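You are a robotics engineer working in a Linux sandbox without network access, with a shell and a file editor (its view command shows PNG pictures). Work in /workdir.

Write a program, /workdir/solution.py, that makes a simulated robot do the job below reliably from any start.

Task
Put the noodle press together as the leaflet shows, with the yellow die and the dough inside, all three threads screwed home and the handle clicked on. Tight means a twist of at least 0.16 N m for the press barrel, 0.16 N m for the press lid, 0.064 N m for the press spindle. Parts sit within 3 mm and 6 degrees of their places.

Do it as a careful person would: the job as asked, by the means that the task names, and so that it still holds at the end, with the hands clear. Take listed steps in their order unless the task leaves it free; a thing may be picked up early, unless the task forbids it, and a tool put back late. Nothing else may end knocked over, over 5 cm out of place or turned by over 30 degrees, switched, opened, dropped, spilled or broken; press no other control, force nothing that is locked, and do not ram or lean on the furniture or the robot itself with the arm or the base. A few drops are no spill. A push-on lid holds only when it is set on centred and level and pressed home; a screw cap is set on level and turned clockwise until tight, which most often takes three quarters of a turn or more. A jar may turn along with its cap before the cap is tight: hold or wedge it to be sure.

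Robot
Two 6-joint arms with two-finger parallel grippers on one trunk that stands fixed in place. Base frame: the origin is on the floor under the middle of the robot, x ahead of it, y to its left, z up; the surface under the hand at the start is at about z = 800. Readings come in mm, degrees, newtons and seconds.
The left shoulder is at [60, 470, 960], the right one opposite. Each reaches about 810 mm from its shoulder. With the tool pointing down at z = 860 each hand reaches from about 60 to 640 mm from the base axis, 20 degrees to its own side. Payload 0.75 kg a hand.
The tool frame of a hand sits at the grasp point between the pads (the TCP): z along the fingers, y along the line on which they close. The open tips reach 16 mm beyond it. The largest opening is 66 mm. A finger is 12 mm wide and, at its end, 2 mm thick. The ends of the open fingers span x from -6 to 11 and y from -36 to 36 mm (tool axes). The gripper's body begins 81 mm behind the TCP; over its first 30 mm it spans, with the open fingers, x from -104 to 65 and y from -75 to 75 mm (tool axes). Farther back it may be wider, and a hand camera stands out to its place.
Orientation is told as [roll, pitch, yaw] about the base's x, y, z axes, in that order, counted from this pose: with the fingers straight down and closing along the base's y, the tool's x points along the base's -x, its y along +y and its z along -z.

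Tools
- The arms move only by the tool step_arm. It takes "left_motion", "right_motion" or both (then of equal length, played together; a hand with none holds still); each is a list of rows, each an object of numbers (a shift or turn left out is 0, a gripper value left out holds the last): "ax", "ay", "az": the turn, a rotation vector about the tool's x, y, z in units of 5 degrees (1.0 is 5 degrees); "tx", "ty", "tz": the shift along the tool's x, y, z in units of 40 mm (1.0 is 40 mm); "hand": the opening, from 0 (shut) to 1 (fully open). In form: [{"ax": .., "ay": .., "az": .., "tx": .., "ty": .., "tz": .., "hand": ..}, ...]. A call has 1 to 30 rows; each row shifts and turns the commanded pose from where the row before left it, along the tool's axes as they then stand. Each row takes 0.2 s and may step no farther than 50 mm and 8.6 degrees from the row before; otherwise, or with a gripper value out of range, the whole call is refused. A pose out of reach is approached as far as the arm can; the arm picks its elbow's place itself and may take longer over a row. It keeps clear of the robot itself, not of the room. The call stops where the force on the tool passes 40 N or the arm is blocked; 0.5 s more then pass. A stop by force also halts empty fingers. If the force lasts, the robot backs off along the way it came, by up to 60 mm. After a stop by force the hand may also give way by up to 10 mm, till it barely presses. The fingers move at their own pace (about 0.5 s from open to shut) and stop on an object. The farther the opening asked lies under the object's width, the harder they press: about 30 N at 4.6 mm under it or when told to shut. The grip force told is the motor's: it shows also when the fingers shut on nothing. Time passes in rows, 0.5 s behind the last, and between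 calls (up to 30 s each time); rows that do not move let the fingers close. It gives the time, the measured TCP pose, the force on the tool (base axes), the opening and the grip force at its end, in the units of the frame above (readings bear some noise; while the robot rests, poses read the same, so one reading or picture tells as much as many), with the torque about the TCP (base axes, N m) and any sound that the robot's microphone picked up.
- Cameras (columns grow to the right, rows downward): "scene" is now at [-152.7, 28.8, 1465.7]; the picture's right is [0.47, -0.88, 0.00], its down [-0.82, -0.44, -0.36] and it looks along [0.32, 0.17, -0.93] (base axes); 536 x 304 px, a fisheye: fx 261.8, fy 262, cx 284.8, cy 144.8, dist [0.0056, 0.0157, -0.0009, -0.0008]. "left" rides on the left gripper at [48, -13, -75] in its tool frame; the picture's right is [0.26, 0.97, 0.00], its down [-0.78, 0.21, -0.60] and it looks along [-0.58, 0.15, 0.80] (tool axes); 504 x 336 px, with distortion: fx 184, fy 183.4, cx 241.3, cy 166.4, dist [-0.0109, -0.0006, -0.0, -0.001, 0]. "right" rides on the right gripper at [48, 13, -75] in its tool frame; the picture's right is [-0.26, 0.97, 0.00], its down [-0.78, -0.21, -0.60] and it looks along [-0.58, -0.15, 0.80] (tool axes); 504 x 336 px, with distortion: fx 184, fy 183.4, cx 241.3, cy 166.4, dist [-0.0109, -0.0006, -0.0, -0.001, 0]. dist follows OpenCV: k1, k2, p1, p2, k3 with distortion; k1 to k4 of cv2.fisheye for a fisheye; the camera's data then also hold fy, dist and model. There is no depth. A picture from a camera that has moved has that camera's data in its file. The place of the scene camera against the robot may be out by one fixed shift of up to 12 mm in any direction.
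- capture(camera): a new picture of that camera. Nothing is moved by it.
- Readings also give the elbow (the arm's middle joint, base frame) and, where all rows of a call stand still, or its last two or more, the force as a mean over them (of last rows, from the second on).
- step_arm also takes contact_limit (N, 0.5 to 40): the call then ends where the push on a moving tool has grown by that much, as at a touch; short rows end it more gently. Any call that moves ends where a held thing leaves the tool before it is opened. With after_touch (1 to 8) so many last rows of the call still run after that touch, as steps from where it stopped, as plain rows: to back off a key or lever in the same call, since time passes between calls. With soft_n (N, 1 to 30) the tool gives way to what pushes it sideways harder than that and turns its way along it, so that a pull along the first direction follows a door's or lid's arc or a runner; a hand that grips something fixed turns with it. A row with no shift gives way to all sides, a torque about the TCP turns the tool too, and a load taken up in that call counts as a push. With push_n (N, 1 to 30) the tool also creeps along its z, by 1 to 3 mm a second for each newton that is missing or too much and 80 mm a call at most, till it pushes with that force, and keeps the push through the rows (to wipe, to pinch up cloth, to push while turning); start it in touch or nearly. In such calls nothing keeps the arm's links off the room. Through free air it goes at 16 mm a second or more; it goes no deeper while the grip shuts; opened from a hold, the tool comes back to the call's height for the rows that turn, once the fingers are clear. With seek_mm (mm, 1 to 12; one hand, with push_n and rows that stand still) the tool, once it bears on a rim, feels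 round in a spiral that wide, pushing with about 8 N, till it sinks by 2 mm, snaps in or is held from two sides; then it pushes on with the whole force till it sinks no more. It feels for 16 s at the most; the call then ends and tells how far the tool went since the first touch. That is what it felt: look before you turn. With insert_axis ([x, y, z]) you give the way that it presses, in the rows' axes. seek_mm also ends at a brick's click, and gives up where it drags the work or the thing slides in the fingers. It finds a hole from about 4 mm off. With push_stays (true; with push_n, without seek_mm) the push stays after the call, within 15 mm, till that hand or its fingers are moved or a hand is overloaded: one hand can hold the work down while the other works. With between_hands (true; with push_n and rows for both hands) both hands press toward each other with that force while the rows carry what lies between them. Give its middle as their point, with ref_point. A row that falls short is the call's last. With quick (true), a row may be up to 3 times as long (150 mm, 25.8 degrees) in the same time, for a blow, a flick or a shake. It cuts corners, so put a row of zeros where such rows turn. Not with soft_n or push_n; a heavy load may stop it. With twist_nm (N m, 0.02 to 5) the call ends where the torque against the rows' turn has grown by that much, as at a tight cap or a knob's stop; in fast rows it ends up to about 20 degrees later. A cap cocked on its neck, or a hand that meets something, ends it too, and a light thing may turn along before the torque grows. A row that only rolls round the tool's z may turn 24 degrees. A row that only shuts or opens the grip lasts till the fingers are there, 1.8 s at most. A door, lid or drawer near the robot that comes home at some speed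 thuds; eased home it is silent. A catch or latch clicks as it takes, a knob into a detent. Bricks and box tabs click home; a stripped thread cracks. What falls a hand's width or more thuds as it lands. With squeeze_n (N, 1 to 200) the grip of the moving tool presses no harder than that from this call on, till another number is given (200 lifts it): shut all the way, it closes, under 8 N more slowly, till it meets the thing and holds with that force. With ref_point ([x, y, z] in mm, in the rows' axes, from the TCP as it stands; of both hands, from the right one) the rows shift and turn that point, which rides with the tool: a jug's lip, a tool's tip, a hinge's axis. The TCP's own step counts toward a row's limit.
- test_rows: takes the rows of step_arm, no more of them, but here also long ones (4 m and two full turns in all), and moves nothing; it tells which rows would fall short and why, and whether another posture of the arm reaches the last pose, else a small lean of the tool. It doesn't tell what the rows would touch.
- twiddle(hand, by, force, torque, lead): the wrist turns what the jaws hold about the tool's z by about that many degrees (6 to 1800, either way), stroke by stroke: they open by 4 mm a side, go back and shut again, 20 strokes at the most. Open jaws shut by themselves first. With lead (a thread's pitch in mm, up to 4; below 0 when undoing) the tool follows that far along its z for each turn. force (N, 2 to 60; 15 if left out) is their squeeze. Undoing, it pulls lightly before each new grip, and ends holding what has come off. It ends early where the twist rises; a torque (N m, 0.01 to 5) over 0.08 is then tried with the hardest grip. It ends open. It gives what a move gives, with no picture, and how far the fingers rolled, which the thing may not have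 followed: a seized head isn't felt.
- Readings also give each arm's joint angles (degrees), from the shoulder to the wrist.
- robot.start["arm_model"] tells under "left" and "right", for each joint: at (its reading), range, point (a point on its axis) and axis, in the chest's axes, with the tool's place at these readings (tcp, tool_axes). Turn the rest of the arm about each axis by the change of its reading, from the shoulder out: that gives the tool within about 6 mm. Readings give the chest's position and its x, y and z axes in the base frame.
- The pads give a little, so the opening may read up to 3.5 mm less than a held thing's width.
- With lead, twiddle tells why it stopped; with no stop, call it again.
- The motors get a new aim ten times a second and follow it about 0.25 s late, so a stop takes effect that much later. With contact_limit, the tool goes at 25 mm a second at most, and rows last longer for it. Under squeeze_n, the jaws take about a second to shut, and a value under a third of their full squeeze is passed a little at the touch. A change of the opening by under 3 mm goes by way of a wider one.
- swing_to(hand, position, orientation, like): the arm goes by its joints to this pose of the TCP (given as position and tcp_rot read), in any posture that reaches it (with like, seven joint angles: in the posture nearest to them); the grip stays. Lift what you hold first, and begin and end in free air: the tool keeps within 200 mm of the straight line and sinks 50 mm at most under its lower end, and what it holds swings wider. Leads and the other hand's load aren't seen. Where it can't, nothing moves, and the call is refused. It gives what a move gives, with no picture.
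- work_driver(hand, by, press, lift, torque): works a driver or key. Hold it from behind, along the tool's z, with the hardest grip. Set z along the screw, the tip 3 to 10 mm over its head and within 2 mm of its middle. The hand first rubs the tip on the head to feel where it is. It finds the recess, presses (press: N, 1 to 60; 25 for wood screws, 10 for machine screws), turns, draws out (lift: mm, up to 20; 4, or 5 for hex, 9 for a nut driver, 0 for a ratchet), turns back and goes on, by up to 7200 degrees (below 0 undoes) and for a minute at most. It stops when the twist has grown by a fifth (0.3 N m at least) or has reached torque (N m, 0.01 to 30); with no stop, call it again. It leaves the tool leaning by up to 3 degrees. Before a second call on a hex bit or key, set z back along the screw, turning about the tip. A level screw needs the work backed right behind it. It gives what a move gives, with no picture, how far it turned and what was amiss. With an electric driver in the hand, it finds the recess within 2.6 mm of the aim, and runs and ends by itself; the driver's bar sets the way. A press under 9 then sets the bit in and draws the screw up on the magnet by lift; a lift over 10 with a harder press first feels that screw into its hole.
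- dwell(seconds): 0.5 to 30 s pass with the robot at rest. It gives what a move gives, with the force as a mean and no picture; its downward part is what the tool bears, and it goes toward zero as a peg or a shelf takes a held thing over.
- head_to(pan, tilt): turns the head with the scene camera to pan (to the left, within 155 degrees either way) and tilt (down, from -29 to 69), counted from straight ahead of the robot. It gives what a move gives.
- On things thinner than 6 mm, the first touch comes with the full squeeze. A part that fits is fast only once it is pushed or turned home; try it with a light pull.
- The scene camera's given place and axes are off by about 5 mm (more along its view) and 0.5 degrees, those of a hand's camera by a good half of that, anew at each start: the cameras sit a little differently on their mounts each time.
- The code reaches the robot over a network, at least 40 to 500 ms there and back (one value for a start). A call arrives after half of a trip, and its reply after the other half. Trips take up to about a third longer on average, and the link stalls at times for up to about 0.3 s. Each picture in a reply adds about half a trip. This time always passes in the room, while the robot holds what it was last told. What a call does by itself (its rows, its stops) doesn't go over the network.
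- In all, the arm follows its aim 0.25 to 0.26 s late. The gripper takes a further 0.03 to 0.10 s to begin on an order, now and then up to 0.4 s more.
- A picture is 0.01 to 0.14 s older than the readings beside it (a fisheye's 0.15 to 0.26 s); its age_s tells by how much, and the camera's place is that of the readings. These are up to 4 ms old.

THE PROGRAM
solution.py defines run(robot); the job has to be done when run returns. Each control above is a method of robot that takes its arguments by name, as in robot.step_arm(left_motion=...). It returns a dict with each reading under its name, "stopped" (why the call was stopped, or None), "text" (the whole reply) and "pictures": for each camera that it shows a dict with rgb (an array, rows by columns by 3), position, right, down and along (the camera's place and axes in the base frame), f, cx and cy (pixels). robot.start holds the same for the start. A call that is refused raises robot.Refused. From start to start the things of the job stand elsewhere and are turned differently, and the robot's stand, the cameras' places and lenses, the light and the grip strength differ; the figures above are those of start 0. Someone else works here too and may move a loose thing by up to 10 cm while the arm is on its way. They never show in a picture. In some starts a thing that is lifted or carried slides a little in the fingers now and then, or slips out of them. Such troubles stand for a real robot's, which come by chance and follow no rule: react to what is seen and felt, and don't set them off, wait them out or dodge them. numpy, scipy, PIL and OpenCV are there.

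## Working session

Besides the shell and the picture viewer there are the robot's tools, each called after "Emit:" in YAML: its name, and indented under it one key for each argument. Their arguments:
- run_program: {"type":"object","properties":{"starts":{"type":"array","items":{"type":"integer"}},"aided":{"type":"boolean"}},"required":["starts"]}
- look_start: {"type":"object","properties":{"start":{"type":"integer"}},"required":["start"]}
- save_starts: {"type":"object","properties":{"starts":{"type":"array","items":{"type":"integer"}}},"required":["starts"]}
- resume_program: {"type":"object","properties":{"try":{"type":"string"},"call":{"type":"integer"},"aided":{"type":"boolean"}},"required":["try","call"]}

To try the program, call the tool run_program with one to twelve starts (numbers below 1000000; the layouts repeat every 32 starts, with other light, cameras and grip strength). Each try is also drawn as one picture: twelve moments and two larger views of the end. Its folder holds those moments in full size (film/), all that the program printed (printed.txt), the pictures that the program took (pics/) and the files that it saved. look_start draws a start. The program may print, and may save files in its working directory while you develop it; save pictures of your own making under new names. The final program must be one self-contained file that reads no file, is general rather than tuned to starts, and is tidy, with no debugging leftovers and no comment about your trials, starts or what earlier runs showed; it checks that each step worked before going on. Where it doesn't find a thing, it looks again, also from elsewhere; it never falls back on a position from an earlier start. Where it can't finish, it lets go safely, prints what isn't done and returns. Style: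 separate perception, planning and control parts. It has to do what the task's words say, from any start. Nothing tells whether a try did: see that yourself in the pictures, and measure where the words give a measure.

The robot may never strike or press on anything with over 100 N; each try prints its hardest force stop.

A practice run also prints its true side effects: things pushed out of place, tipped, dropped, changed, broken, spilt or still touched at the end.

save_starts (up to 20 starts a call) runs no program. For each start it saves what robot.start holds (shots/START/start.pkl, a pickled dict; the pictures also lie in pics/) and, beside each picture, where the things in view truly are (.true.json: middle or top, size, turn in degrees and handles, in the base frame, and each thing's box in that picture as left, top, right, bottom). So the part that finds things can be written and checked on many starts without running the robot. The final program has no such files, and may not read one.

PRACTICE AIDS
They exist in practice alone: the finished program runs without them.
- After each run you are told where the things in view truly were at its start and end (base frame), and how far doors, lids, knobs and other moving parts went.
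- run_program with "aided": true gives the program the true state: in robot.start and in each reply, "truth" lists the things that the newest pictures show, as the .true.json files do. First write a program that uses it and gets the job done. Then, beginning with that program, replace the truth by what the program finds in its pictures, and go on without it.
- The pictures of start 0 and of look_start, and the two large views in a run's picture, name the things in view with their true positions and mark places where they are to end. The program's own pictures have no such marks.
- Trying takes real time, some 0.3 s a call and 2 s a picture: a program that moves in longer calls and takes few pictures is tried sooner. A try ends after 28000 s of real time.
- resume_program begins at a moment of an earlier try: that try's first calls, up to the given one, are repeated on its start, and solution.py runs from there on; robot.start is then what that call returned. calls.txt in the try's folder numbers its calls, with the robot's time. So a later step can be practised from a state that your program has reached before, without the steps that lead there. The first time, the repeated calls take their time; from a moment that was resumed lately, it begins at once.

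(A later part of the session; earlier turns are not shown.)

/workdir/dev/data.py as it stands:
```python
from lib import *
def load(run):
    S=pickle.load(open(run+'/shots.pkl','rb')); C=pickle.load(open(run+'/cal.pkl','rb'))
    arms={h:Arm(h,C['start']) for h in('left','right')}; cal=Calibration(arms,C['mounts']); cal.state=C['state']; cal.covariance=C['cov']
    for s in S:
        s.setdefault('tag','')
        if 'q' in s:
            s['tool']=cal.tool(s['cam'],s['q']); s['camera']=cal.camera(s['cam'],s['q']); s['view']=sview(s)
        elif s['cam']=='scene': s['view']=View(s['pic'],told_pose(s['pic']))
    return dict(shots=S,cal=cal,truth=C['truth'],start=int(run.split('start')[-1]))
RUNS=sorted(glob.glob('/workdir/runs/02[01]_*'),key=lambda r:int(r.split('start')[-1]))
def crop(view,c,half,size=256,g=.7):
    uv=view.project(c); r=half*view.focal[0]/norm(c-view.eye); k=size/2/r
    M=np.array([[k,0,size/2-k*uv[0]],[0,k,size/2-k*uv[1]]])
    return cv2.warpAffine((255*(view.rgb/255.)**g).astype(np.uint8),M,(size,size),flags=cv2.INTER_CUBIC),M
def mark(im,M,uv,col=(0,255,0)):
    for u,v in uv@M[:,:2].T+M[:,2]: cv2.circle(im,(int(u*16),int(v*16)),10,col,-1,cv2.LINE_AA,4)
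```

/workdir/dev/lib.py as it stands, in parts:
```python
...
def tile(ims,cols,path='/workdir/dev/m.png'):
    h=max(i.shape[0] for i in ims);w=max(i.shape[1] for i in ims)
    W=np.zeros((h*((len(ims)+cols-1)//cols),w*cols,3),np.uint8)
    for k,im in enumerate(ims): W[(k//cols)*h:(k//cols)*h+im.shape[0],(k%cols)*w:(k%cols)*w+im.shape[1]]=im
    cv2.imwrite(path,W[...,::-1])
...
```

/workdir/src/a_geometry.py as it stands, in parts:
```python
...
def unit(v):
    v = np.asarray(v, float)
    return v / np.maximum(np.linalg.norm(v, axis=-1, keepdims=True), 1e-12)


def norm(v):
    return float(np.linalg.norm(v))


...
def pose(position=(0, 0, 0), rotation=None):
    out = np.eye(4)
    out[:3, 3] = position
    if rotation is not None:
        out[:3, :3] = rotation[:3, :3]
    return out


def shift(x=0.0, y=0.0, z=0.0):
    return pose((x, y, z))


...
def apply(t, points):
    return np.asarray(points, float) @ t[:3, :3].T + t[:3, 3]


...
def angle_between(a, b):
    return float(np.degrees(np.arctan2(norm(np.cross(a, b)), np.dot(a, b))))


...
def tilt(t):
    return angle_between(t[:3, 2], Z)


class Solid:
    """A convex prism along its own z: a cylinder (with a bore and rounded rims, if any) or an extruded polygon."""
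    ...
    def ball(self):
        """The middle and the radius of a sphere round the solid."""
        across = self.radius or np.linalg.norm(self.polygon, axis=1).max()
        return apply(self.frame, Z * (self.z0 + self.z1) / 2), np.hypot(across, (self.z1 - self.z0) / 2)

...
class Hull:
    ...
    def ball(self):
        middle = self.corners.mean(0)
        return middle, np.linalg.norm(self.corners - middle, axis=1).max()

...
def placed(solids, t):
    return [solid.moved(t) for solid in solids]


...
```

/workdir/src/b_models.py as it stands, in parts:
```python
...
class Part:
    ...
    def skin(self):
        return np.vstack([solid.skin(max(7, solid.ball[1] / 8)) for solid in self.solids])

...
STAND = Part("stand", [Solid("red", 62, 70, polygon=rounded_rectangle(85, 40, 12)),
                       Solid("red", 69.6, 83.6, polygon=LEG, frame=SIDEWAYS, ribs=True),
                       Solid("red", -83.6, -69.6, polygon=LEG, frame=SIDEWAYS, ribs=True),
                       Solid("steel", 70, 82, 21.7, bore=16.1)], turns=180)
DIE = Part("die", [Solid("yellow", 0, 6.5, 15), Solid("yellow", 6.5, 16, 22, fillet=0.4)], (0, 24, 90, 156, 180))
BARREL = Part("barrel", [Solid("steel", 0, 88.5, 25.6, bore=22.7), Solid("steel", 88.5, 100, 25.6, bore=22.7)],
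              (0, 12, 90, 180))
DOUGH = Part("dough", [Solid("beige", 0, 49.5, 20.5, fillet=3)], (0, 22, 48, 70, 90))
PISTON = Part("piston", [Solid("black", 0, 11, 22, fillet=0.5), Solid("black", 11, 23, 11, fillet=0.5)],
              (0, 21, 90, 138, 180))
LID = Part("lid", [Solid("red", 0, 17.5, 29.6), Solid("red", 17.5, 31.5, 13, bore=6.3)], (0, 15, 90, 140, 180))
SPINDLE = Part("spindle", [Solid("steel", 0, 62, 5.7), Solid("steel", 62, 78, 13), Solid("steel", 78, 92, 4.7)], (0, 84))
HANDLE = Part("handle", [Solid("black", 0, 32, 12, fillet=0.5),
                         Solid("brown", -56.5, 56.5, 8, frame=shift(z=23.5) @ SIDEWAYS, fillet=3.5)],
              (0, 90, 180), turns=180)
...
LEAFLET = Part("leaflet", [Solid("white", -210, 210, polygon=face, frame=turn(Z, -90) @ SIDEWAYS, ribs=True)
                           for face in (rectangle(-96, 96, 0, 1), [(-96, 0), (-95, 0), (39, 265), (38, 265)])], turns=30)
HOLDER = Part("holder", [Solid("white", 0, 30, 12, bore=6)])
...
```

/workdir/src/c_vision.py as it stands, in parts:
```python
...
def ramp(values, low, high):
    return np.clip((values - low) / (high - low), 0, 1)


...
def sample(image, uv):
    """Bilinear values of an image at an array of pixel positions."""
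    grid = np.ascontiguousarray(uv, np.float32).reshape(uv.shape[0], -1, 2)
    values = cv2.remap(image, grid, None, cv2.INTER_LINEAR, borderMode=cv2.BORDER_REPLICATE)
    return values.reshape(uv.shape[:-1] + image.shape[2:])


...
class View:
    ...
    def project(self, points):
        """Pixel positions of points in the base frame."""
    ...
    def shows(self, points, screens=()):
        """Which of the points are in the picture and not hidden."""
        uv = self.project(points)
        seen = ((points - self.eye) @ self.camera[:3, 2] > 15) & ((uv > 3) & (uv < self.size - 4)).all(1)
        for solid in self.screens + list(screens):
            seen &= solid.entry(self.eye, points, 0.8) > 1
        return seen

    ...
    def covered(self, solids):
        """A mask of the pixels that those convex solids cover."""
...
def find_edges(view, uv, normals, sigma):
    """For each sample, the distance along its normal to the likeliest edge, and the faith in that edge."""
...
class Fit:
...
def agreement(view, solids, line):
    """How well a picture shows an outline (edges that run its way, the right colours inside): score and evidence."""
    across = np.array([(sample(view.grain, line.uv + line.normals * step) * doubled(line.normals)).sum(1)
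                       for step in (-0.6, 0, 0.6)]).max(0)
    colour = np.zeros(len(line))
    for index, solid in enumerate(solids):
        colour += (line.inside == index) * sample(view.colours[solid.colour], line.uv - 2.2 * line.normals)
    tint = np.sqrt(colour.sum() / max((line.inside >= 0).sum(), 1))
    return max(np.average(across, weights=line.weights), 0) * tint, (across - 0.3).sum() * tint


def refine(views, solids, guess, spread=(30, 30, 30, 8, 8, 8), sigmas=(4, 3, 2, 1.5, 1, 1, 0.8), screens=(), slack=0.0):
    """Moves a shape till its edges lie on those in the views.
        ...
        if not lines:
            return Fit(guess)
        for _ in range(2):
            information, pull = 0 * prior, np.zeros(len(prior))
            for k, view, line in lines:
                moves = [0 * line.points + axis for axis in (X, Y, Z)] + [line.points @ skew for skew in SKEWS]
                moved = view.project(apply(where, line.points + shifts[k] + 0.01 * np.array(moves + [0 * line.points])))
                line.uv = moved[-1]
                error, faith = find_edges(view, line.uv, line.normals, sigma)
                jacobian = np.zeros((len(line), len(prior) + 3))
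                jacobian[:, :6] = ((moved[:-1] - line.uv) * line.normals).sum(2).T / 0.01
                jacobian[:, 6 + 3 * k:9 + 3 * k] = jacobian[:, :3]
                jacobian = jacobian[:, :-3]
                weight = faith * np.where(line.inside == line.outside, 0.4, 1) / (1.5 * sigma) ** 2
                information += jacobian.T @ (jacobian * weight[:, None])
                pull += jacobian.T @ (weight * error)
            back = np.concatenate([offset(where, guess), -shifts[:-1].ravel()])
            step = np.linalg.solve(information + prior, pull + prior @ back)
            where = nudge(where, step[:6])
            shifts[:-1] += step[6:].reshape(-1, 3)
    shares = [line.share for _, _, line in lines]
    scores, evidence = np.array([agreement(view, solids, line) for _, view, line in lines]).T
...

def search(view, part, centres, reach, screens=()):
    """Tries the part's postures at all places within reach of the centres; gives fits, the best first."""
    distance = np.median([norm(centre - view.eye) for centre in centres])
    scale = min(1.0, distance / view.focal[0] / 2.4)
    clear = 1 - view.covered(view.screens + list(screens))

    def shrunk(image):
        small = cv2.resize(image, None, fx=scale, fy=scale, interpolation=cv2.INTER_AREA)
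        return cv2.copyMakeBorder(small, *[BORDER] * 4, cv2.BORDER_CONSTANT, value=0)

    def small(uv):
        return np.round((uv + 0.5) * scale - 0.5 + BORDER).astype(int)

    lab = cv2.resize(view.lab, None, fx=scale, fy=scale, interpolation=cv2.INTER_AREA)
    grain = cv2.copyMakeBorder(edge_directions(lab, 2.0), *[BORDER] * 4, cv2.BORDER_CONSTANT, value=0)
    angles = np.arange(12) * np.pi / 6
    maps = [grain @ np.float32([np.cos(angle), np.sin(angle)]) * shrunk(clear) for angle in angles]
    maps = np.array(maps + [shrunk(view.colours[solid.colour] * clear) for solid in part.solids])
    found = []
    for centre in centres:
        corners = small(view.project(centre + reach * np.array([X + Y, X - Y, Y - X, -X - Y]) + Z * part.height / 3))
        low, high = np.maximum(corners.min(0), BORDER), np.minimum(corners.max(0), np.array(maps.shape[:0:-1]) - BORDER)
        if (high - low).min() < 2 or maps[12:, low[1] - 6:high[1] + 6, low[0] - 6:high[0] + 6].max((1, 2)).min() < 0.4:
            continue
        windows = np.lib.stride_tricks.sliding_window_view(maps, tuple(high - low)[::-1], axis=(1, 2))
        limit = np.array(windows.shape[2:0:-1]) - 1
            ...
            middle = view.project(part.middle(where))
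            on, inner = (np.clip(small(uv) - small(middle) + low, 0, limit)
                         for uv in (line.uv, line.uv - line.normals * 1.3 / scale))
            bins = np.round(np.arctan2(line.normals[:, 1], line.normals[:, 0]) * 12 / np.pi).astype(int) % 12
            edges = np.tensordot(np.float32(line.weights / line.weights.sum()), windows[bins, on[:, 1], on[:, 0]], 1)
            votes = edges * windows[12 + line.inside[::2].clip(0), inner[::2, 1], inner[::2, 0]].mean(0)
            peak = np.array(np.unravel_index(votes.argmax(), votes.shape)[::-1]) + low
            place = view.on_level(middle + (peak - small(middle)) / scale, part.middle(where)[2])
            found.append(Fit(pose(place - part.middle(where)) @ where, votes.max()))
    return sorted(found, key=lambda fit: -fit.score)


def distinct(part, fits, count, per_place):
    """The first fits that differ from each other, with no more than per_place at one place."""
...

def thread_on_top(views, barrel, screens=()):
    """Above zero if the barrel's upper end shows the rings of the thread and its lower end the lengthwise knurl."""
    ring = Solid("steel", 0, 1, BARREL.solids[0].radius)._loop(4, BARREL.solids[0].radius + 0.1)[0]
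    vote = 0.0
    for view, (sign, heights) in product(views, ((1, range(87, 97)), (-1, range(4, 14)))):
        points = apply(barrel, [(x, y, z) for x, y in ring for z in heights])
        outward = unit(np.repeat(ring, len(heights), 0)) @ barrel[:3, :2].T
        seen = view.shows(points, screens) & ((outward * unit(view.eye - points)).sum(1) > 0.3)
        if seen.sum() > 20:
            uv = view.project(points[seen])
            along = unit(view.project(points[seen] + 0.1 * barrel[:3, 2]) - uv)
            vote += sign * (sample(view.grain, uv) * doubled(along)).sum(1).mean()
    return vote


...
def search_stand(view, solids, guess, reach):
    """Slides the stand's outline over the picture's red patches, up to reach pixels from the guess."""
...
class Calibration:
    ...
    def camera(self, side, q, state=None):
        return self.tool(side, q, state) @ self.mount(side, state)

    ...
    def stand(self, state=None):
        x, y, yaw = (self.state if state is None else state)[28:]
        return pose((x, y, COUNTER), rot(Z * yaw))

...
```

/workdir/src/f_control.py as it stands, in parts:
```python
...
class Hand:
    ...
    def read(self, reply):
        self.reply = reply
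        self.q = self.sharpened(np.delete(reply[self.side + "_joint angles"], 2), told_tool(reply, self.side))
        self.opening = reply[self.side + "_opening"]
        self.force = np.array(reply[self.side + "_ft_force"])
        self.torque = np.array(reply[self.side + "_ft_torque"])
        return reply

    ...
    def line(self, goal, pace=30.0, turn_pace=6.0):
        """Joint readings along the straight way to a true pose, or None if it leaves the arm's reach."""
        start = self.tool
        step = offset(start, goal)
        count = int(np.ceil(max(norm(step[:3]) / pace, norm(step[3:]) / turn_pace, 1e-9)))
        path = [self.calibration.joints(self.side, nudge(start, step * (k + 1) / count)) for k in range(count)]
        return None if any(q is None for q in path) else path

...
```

View /workdir/dev/m.png

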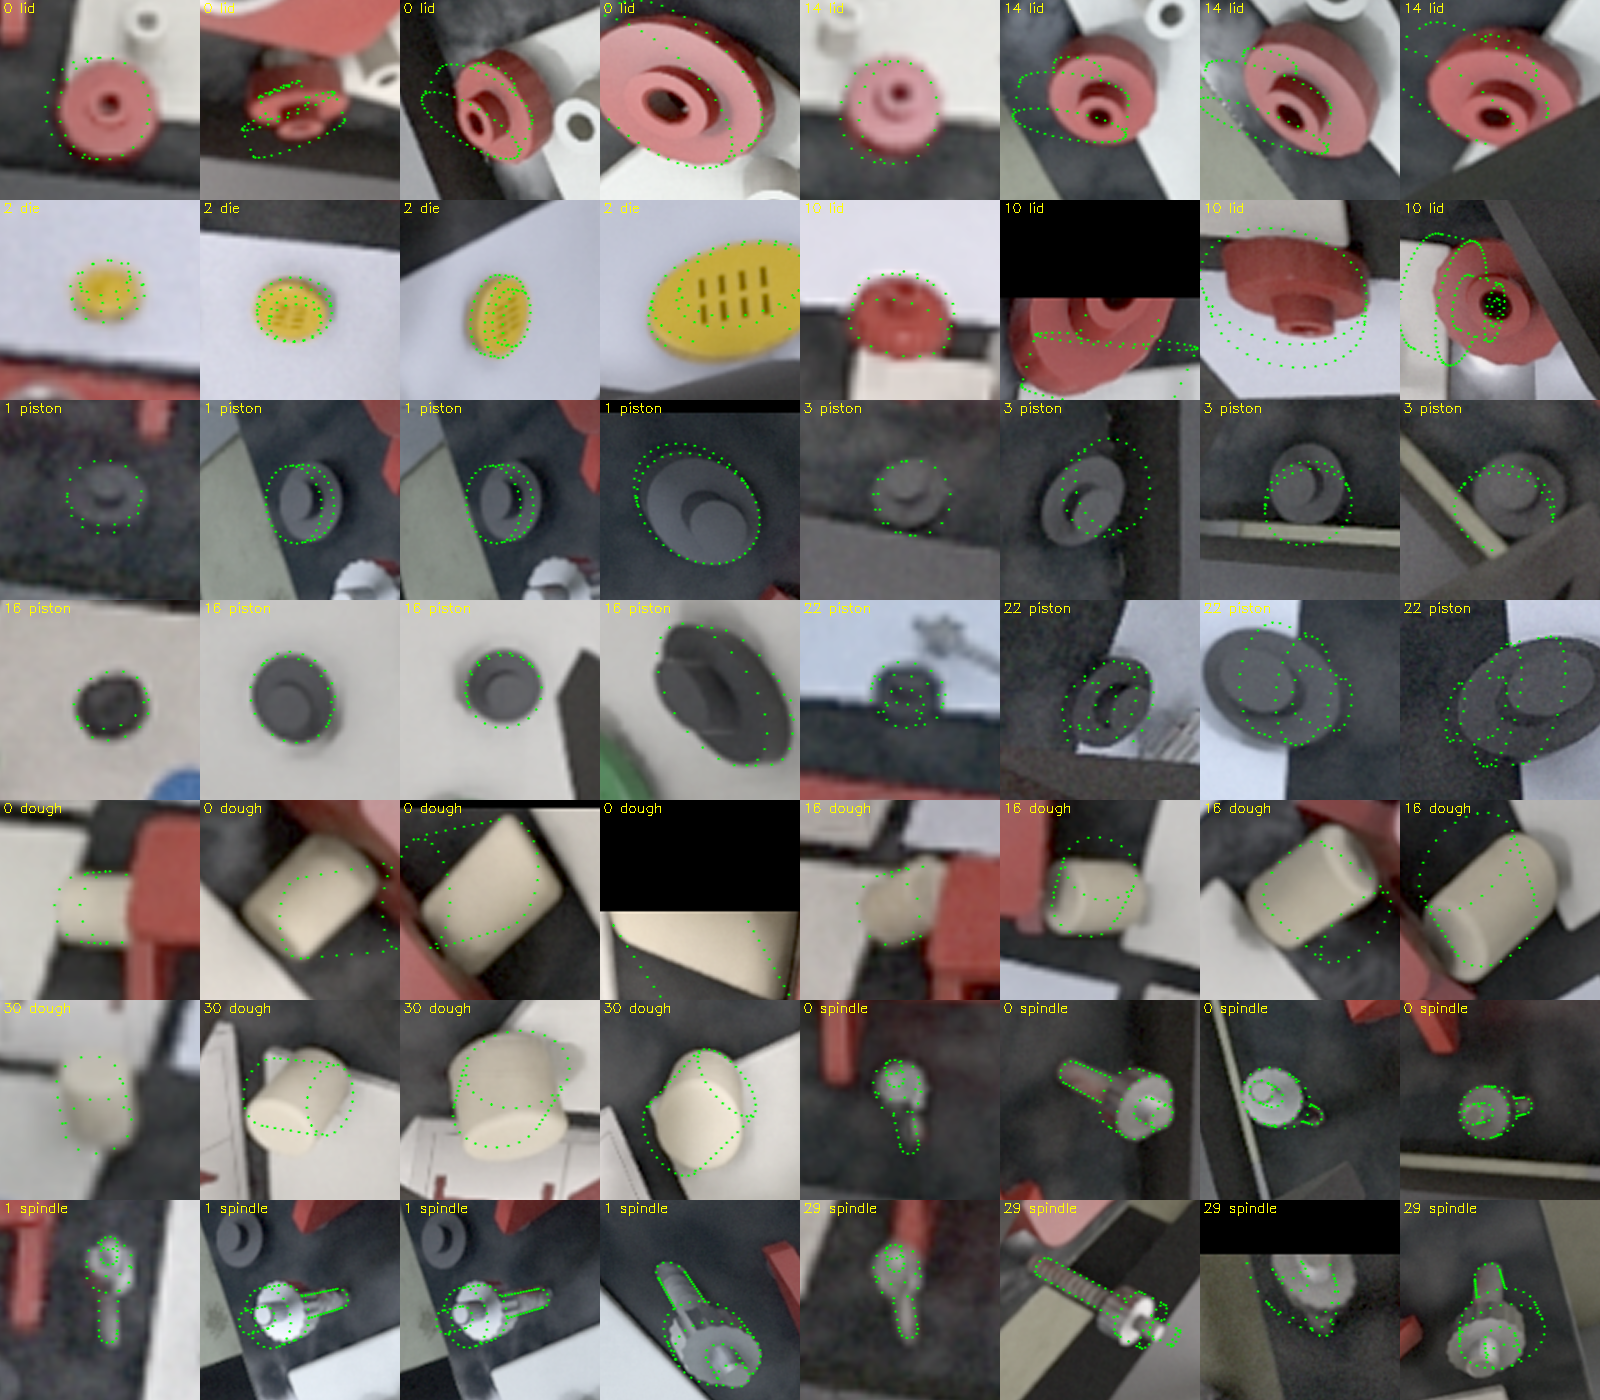

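```bash
cd /workdir; export OMP_NUM_THREADS=1 OPENBLAS_NUM_THREADS=1; python3 - <<'E'
p='src/c_vision.py'; s=open(p).read()
s=s.replace('''    return max(np.average(across, weights=line.weights), 0) * tint, (across - 0.3).sum() * tint
''','''    sides = (line.normals @ COMPASS.T > 0.85) & (line.outside < 0)[:, None]
    weakest = np.min((across @ sides + 0.6) / (sides.sum(0) + 1.5))
    closed = 0.6 + 0.4 * ramp(weakest, 0.0, 0.4)
    return max(np.average(across, weights=line.weights), 0) * tint * closed, (across - 0.3).sum() * tint
''')
s=s.replace('''SKEWS =''','''COMPASS = np.array([(np.cos(angle), np.sin(angle)) for angle in np.arange(12) * np.pi / 6])
SKEWS =''')
s=s.replace('''                error, faith = find_edges(view, line.uv, line.normals, sigma)
                jacobian = np.zeros((len(line)''','''                pixels = 0.8 + (sigma - 0.8) * np.clip(view.focal[0] / norm(apply(where, solids[0].ball[0]) - view.eye), 0.4, 2)
                error, faith = find_edges(view, line.uv, line.normals, pixels)
                jacobian = np.zeros((len(line)''')
s=s.replace("0.4, 1) / (1.5 * sigma) ** 2","0.4, 1) / (1.5 * pixels) ** 2")
s=s.replace('''    angles = np.arange(12) * np.pi / 6
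    maps = [grain @ np.float32([np.cos(angle), np.sin(angle)]) * shrunk(clear) for angle in angles]
''','''    maps = [grain @ np.float32(direction) * shrunk(clear) for direction in COMPASS]
''')
s=s.replace("@ where, votes.max()))","@ where, votes.max() * likelihood(where)))")
s=s.replace('''def search(view,''','''def likelihood(where):
    """Things mostly stand the right way up."""
    return 1.0 - 0.08 * ramp(tilt(where), 35, 60) - 0.12 * ramp(tilt(where), 100, 130)


def search(view,''')
s=s.replace('''def thread_on_top(''','''def examine(part, views, centre, reach, screens=(), slack=1.5, guesses=()):
    """The best fit of the part near a place, in any posture, as judged by all the views."""
    found = [fit.pose for view in views[-2:] for fit in distinct(part, search(view, part, [centre], reach, screens), 4, 3)]
    fits = [refine(views, part.solids, where, (10, 10, 10, 12, 12, 12), (5, 3, 2, 1.5, 1, 0.8), screens, slack)
            for where in found + list(guesses)]
    return max(fits, key=lambda fit: fit.score * fit.evidence * likelihood(fit.pose), default=Fit(pose(centre)))


def witnesses(part, where, views, screens, count=3):
    """The views that show a part best and from different sides, the best last."""
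    middle, points = part.middle(where), apply(where, part.skin[::len(part.skin) // 20 + 1])
    costs = {view: abs(norm(view.eye - middle) - 220) / 150 + 6 * (1 - share)
             for view in views if (share := view.shows(points, screens).mean()) > 0.6}
    chosen = []
    while costs and len(chosen) < count:
        best = min(costs, key=costs.get)
        chosen.insert(0, best)
        costs = {view: cost + 2 * ramp(angle_between(view.eye - middle, best.eye - middle), 30, 0)
                 for view, cost in costs.items() if view is not best}
    return chosen


def thread_on_top(''')
s=s.replace("((outward * unit(view.eye - points)).sum(1) > 0.3)","((outward * unit(view.eye - points)).sum(1) > 0.5)")
open(p,'w').write(s)
p='src/b_models.py'; s=open(p).read()
s=s.replace(''',
              (0, 12, 90, 180))''',''', (0, 12, 90))''')
open(p,'w').write(s)
E
cat > dev/det1.py <<'E'
from data import *
cv2.setNumThreads(1)
def grid(x0,x1,y0,y1,step,z): return [np.array([x,y,z]) for x in np.arange(x0+step/2,x1+step/2,step) for y in np.arange(y0+step/2,y1+step/2,step)]
bad=[]
for r in RUNS[int(sys.argv[1])::2]:
    d=load(r); v=[s for s in d['shots'] if s['tag']=='head'][0]['view']; T=d['truth']; out=[]
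    if d['start'] in(4,5): continue
    HV=[s['view'] for s in d['shots'] if s['tag'] in('arc','over','park','stand')]
    st=d['cal'].stand(); f=refine([v],STAND.solids,search_stand(v,STAND.solids,st,14),spread=(15,15,15,.7,.7,3),sigmas=(4,3,2,1,.8))
    v.camera=pose(st[:3,3]-f.pose[:3,3])@v.camera
    lf=refine([v],LEAFLET.solids,search(v,LEAFLET,grid(400,800,200,700,100,800),50)[0].pose,spread=(15,15,5,.7,.7,5),sigmas=(6,4,3,2,1,.8))
    scr=placed(STAND.solids,st)+placed(LEAFLET.solids,lf.pose)
    for P in (DIE,LID,HANDLE,BARREL,DOUGH,PISTON,SPINDLE,HOLDER):
        t0=time.process_time()
        F=search(v,P,grid(180,720,-440,640,180,805),90,scr); t1=time.process_time()
        F=distinct(P,F,40,1); K=[]
        for x in F:
            if all(norm(P.middle(x.pose)-P.middle(k.pose))>40 for k in K) and x.score>.4*F[0].score: K.append(x)
        F=K[:5]; R=[]
        for x in F:
            W=witnesses(P,x.pose,HV+[v],scr)
            R.append(examine(P,W,np.r_[P.middle(x.pose)[:2],805],30,scr,3) if len(W)>1 else Fit(x.pose))
        if P is HOLDER: out.append('hol '+' '.join(f'{x.score:.2f}{P.middle(x.pose).round().astype(int)}' for x in sorted(R,key=lambda x:-x.score)[:2])); continue
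        c=np.array(T[P.name]['centre']); ok=np.array([norm(P.middle(x.pose)-c)<35 for x in R])
        b=np.array([x.score for x in R]); tl=tilt(R[b.argmax()].pose); tl=min(tl,180-tl) if P is DOUGH else tl
        g=lambda a:f"{a[ok].max() if ok.any() else 0:.2f}/{a[~ok].max() if (~ok).any() else 0:.2f}"+('!' if not ok[a.argmax()] else '?' if abs(tl-T[P.name]['tilt'])>8 else ' ')
        out.append(f"{P.name[:3]} {ok.argmax() if ok.any() else '-'} {g(b)}")
        if ok[b.argmax()]: scr=scr+placed(P.solids,R[b.argmax()].pose)
        if (~ok).any() and b[~ok].max()>.4: bad.append((d['start'],P.name,float(round(b[~ok].max(),2)),P.middle(R[int(np.argmax(b*~ok))].pose).round().tolist()))
        if r==RUNS[0]: print(P.name,len(P.postures),t1-t0,time.process_time()-t1)
    print(f"{d['start']:2d}",f'{f.score:.2f}',*out,flush=True)
print(*bad,sep='\n')
E
cd dev; (python3 det1.py 0 > /tmp/a0 & python3 det1.py 1 > /tmp/a1; wait); cat /tmp/a0 /tmp/a1
```

```text
die 32 0.1670528440000001 0.84087552
lid 46 0.7465537320000002 1.0361159709999996
handle 81 1.394249544 1.9971482230000008
barrel 48 1.9152519990000005 5.926544531000001
dough 69 1.4110406300000022 3.7458023219999994
piston 37 1.425959315 5.483696154
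spindle 33 1.4035639589999995 5.260597984
 0 0.57 die 0 0.94/0.00  lid 0 0.80/0.00  han 0 0.62/0.07  bar 0 0.67/0.29  dou 0 0.66/0.20  pis 0 0.77/0.27  spi - 0.00/0.19! hol 0.34[299   5 818] 0.12[226 197 816]
 2 0.53 die 0 0.93/0.00  lid 0 0.76/0.00  han 0 0.67/0.12  bar 0 0.65/0.30  dou 0 0.82/0.12  pis 0 0.65/0.27  spi 2 0.63/0.21  hol 0.55[332 -56 829] 0.16[446 -26 824]
 9 0.75 die 0 0.96/0.00  lid 0 0.77/0.00  han 0 0.59/0.00  bar 1 0.58/0.39  dou 0 0.88/0.00  pis 0 0.86/0.23  spi 0 0.50/0.19  hol 0.55[281 -71 822] 0.25[386 -12 818]
14 0.82 die 0 0.95/0.00  lid 0 0.87/0.00  han 0 0.58/0.18  bar 0 0.87/0.32  dou 0 0.92/0.37  pis 1 0.77/0.31  spi 0 0.56/0.17  hol 0.61[452 -95 835] 0.10[237 142 826]
21 0.84 die 0 0.95/0.00  lid 0 0.85/0.00  han 0 0.55/0.13  bar 0 0.76/0.33  dou 0 0.76/0.00  pis 0 0.49/0.25  spi 0 0.65/0.23  hol 0.52[297 -49 819] 0.35[ 276 -185  824]
26 0.73 die 0 0.92/0.00  lid 0 0.77/0.00  han 0 0.60/0.14  bar 0 0.72/0.31  dou 0 0.86/0.00  pis 1 0.66/0.27  spi 1 0.44/0.25  hol 0.39[299 -79 822] 0.19[ 499 -175  826]
29 0.77 die 0 0.96/0.00  lid 0 0.72/0.00  han 0 0.58/0.11  bar 0 0.66/0.44  dou 0 0.70/0.15  pis 0 0.85/0.26  spi 0 0.66/0.20  hol 0.43[394 -51 823] 0.13[ 695 -299  820]
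(29, 'barrel', 0.44, [640.0, -165.0, 826.0])
 1 0.65 die 0 0.95/0.00  lid 0 0.87/0.00  han 0 0.56/0.16? bar 0 0.65/0.43  dou 0 0.62/0.21  pis 1 0.67/0.29  spi 0 0.65/0.20  hol 0.68[381  -6 818] 0.20[ 708 -229  827]
 3 0.77 die 0 0.89/0.00  lid 0 0.85/0.00  han 0 0.56/0.00  bar 0 0.68/0.26  dou 0 0.77/0.00  pis 0 0.78/0.19  spi 0 0.65/0.19  hol 0.54[303 -35 817] 0.20[ 626 -392  820]
10 0.77 die 0 0.91/0.00  lid 0 0.77/0.00  han 0 0.75/0.00  bar 0 0.70/0.29  dou 0 0.83/0.00  pis 0 0.70/0.25  spi 0 0.67/0.26  hol 0.64[266 -49 826] 0.23[ 497 -175  827]
16 0.79 die 0 0.95/0.00  lid 0 0.90/0.00  han 0 0.48/0.00  bar 1 0.65/0.29? dou 0 0.81/0.15  pis 0 0.86/0.25  spi 0 0.65/0.21  hol 0.69[268 -18 827] 0.20[ 238 -192  824]
22 0.74 die 0 0.95/0.00  lid 0 0.78/0.00  han 0 0.62/0.00  bar 0 0.67/0.32  dou 0 0.76/0.17  pis - 0.00/0.18! spi 3 0.31/0.19  hol 0.51[ 320 -122  826] 0.17[ 450 -118  818]
28 0.69 die 0 0.96/0.00  lid 0 0.87/0.00  han 1 0.59/0.19  bar 0 0.74/0.32  dou 0 0.69/0.12  pis 1 0.43/0.26  spi 0 0.51/0.22  hol 0.74[308 -84 825] 0.16[431 -53 811]
30 0.74 die 0 0.97/0.00  lid 0 0.66/0.00  han 0 0.62/0.15? bar 0 0.78/0.47  dou 0 0.81/0.24  pis 0 0.78/0.32  spi 0 0.64/0.18  hol 0.48[ 424 -104  817] 0.19[506 -68 824]
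(1, 'barrel', 0.43, [635.0, -119.0, 842.0])
(30, 'barrel', 0.47, [677.0, -207.0, 835.0])
```

```bash
cd /workdir; export OMP_NUM_THREADS=1 OPENBLAS_NUM_THREADS=1; cat > dev/map0.py <<'E'
from data import *
import warnings; warnings.simplefilter('ignore')
EDGE={0:185,1:285,2:235,3:185,4:285,5:335,9:185,10:185,14:335,16:185,21:185,22:235,26:185,28:235,29:285,30:335}
ims=[]
for r in RUNS:
    d=load(r); T=d['truth']; st=d['cal'].stand()
    HV=[s['view'] for s in d['shots'] if s['tag'] in('arc','over','park','stand')]
    scr=placed(STAND.solids,st)
    for P in PARTS:
        t=T[P.name]; scr.append(Solid('x',t['foot_top_z'][0],t['foot_top_z'][1],max(t['size'][:2] if t['tilt']<30 else t['size'])/2*.9,frame=shift(*t['centre'][:2])))
    xs=np.arange(140,620,4.);ys=np.arange(-400,700,4.)
    G=np.stack([*np.meshgrid(xs,ys,indexing='ij'),np.full((len(xs),len(ys)),801.)],-1); t0=time.process_time()
    Ls=[]
    for v in HV:
        L=v.lab[...,0]/np.percentile(v.lab[...,0],97)
        uv=v.project(G); hid=sample(v.covered(v.screens+scr),uv)>0
        hid|=((uv<0)|(uv>v.size-1)).any(-1)|((G-v.eye)@v.camera[:3,2]<20)
        Ls.append(np.where(hid,np.nan,sample(L,uv)))
    Ls=np.array(Ls); M=np.nanquantile(Ls,.35,axis=0) if 0 else np.nanmedian(Ls,0)
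    g=np.clip(np.log(Ls[:,:-2]+.05)-np.log(Ls[:,2:]+.05),-.3,.3)[:,:,(ys>-300)&(ys<500)]
    sc=np.nanmean(g,(0,2)); k=np.nanargmax(np.where(xs[1:-1]<st[0,3]-50,sc,-9)); rest=np.nanmax(np.where((xs[1:-1]<st[0,3]-50)&(abs(np.arange(len(sc))-k)>3),sc,-9))
    print(d['start'],EDGE[d['start']],xs[1:-1][k],round(sc[k],3),round(rest,3),round(time.process_time()-t0,1))
    im=np.dstack([np.nan_to_num(M,nan=0)*230]*3).clip(0,255).astype(np.uint8); im[np.isnan(M)]=(0,0,255); im[M<.45]+=np.uint8([0,50,0]); im[k+1,::3]=(255,0,0)
    ims.append(cv2.resize(im[::-1,::-1],None,fx=1.6,fy=1.6))
tile(ims,4)
E
cd dev; python3 map0.py
```

```text
0 185 168.0 0.187 0.112 1.2
1 285 300.0 0.205 0.111 0.8
2 235 248.0 0.153 0.118 0.6
3 185 180.0 0.2 0.112 0.7
4 285 276.0 0.093 0.045 0.8
5 335 336.0 0.103 0.072 0.7
9 185 172.0 0.177 0.101 0.6
10 185 168.0 0.153 0.102 0.6
14 335 340.0 0.205 0.102 0.9
16 185 172.0 0.166 0.112 0.7
21 185 180.0 0.18 0.114 0.7
22 235 252.0 0.18 0.113 0.6
26 185 168.0 0.158 0.099 0.7
28 235 248.0 0.172 0.108 0.6
29 285 300.0 0.189 0.104 0.7
30 335 344.0 0.186 0.123 0.9
```

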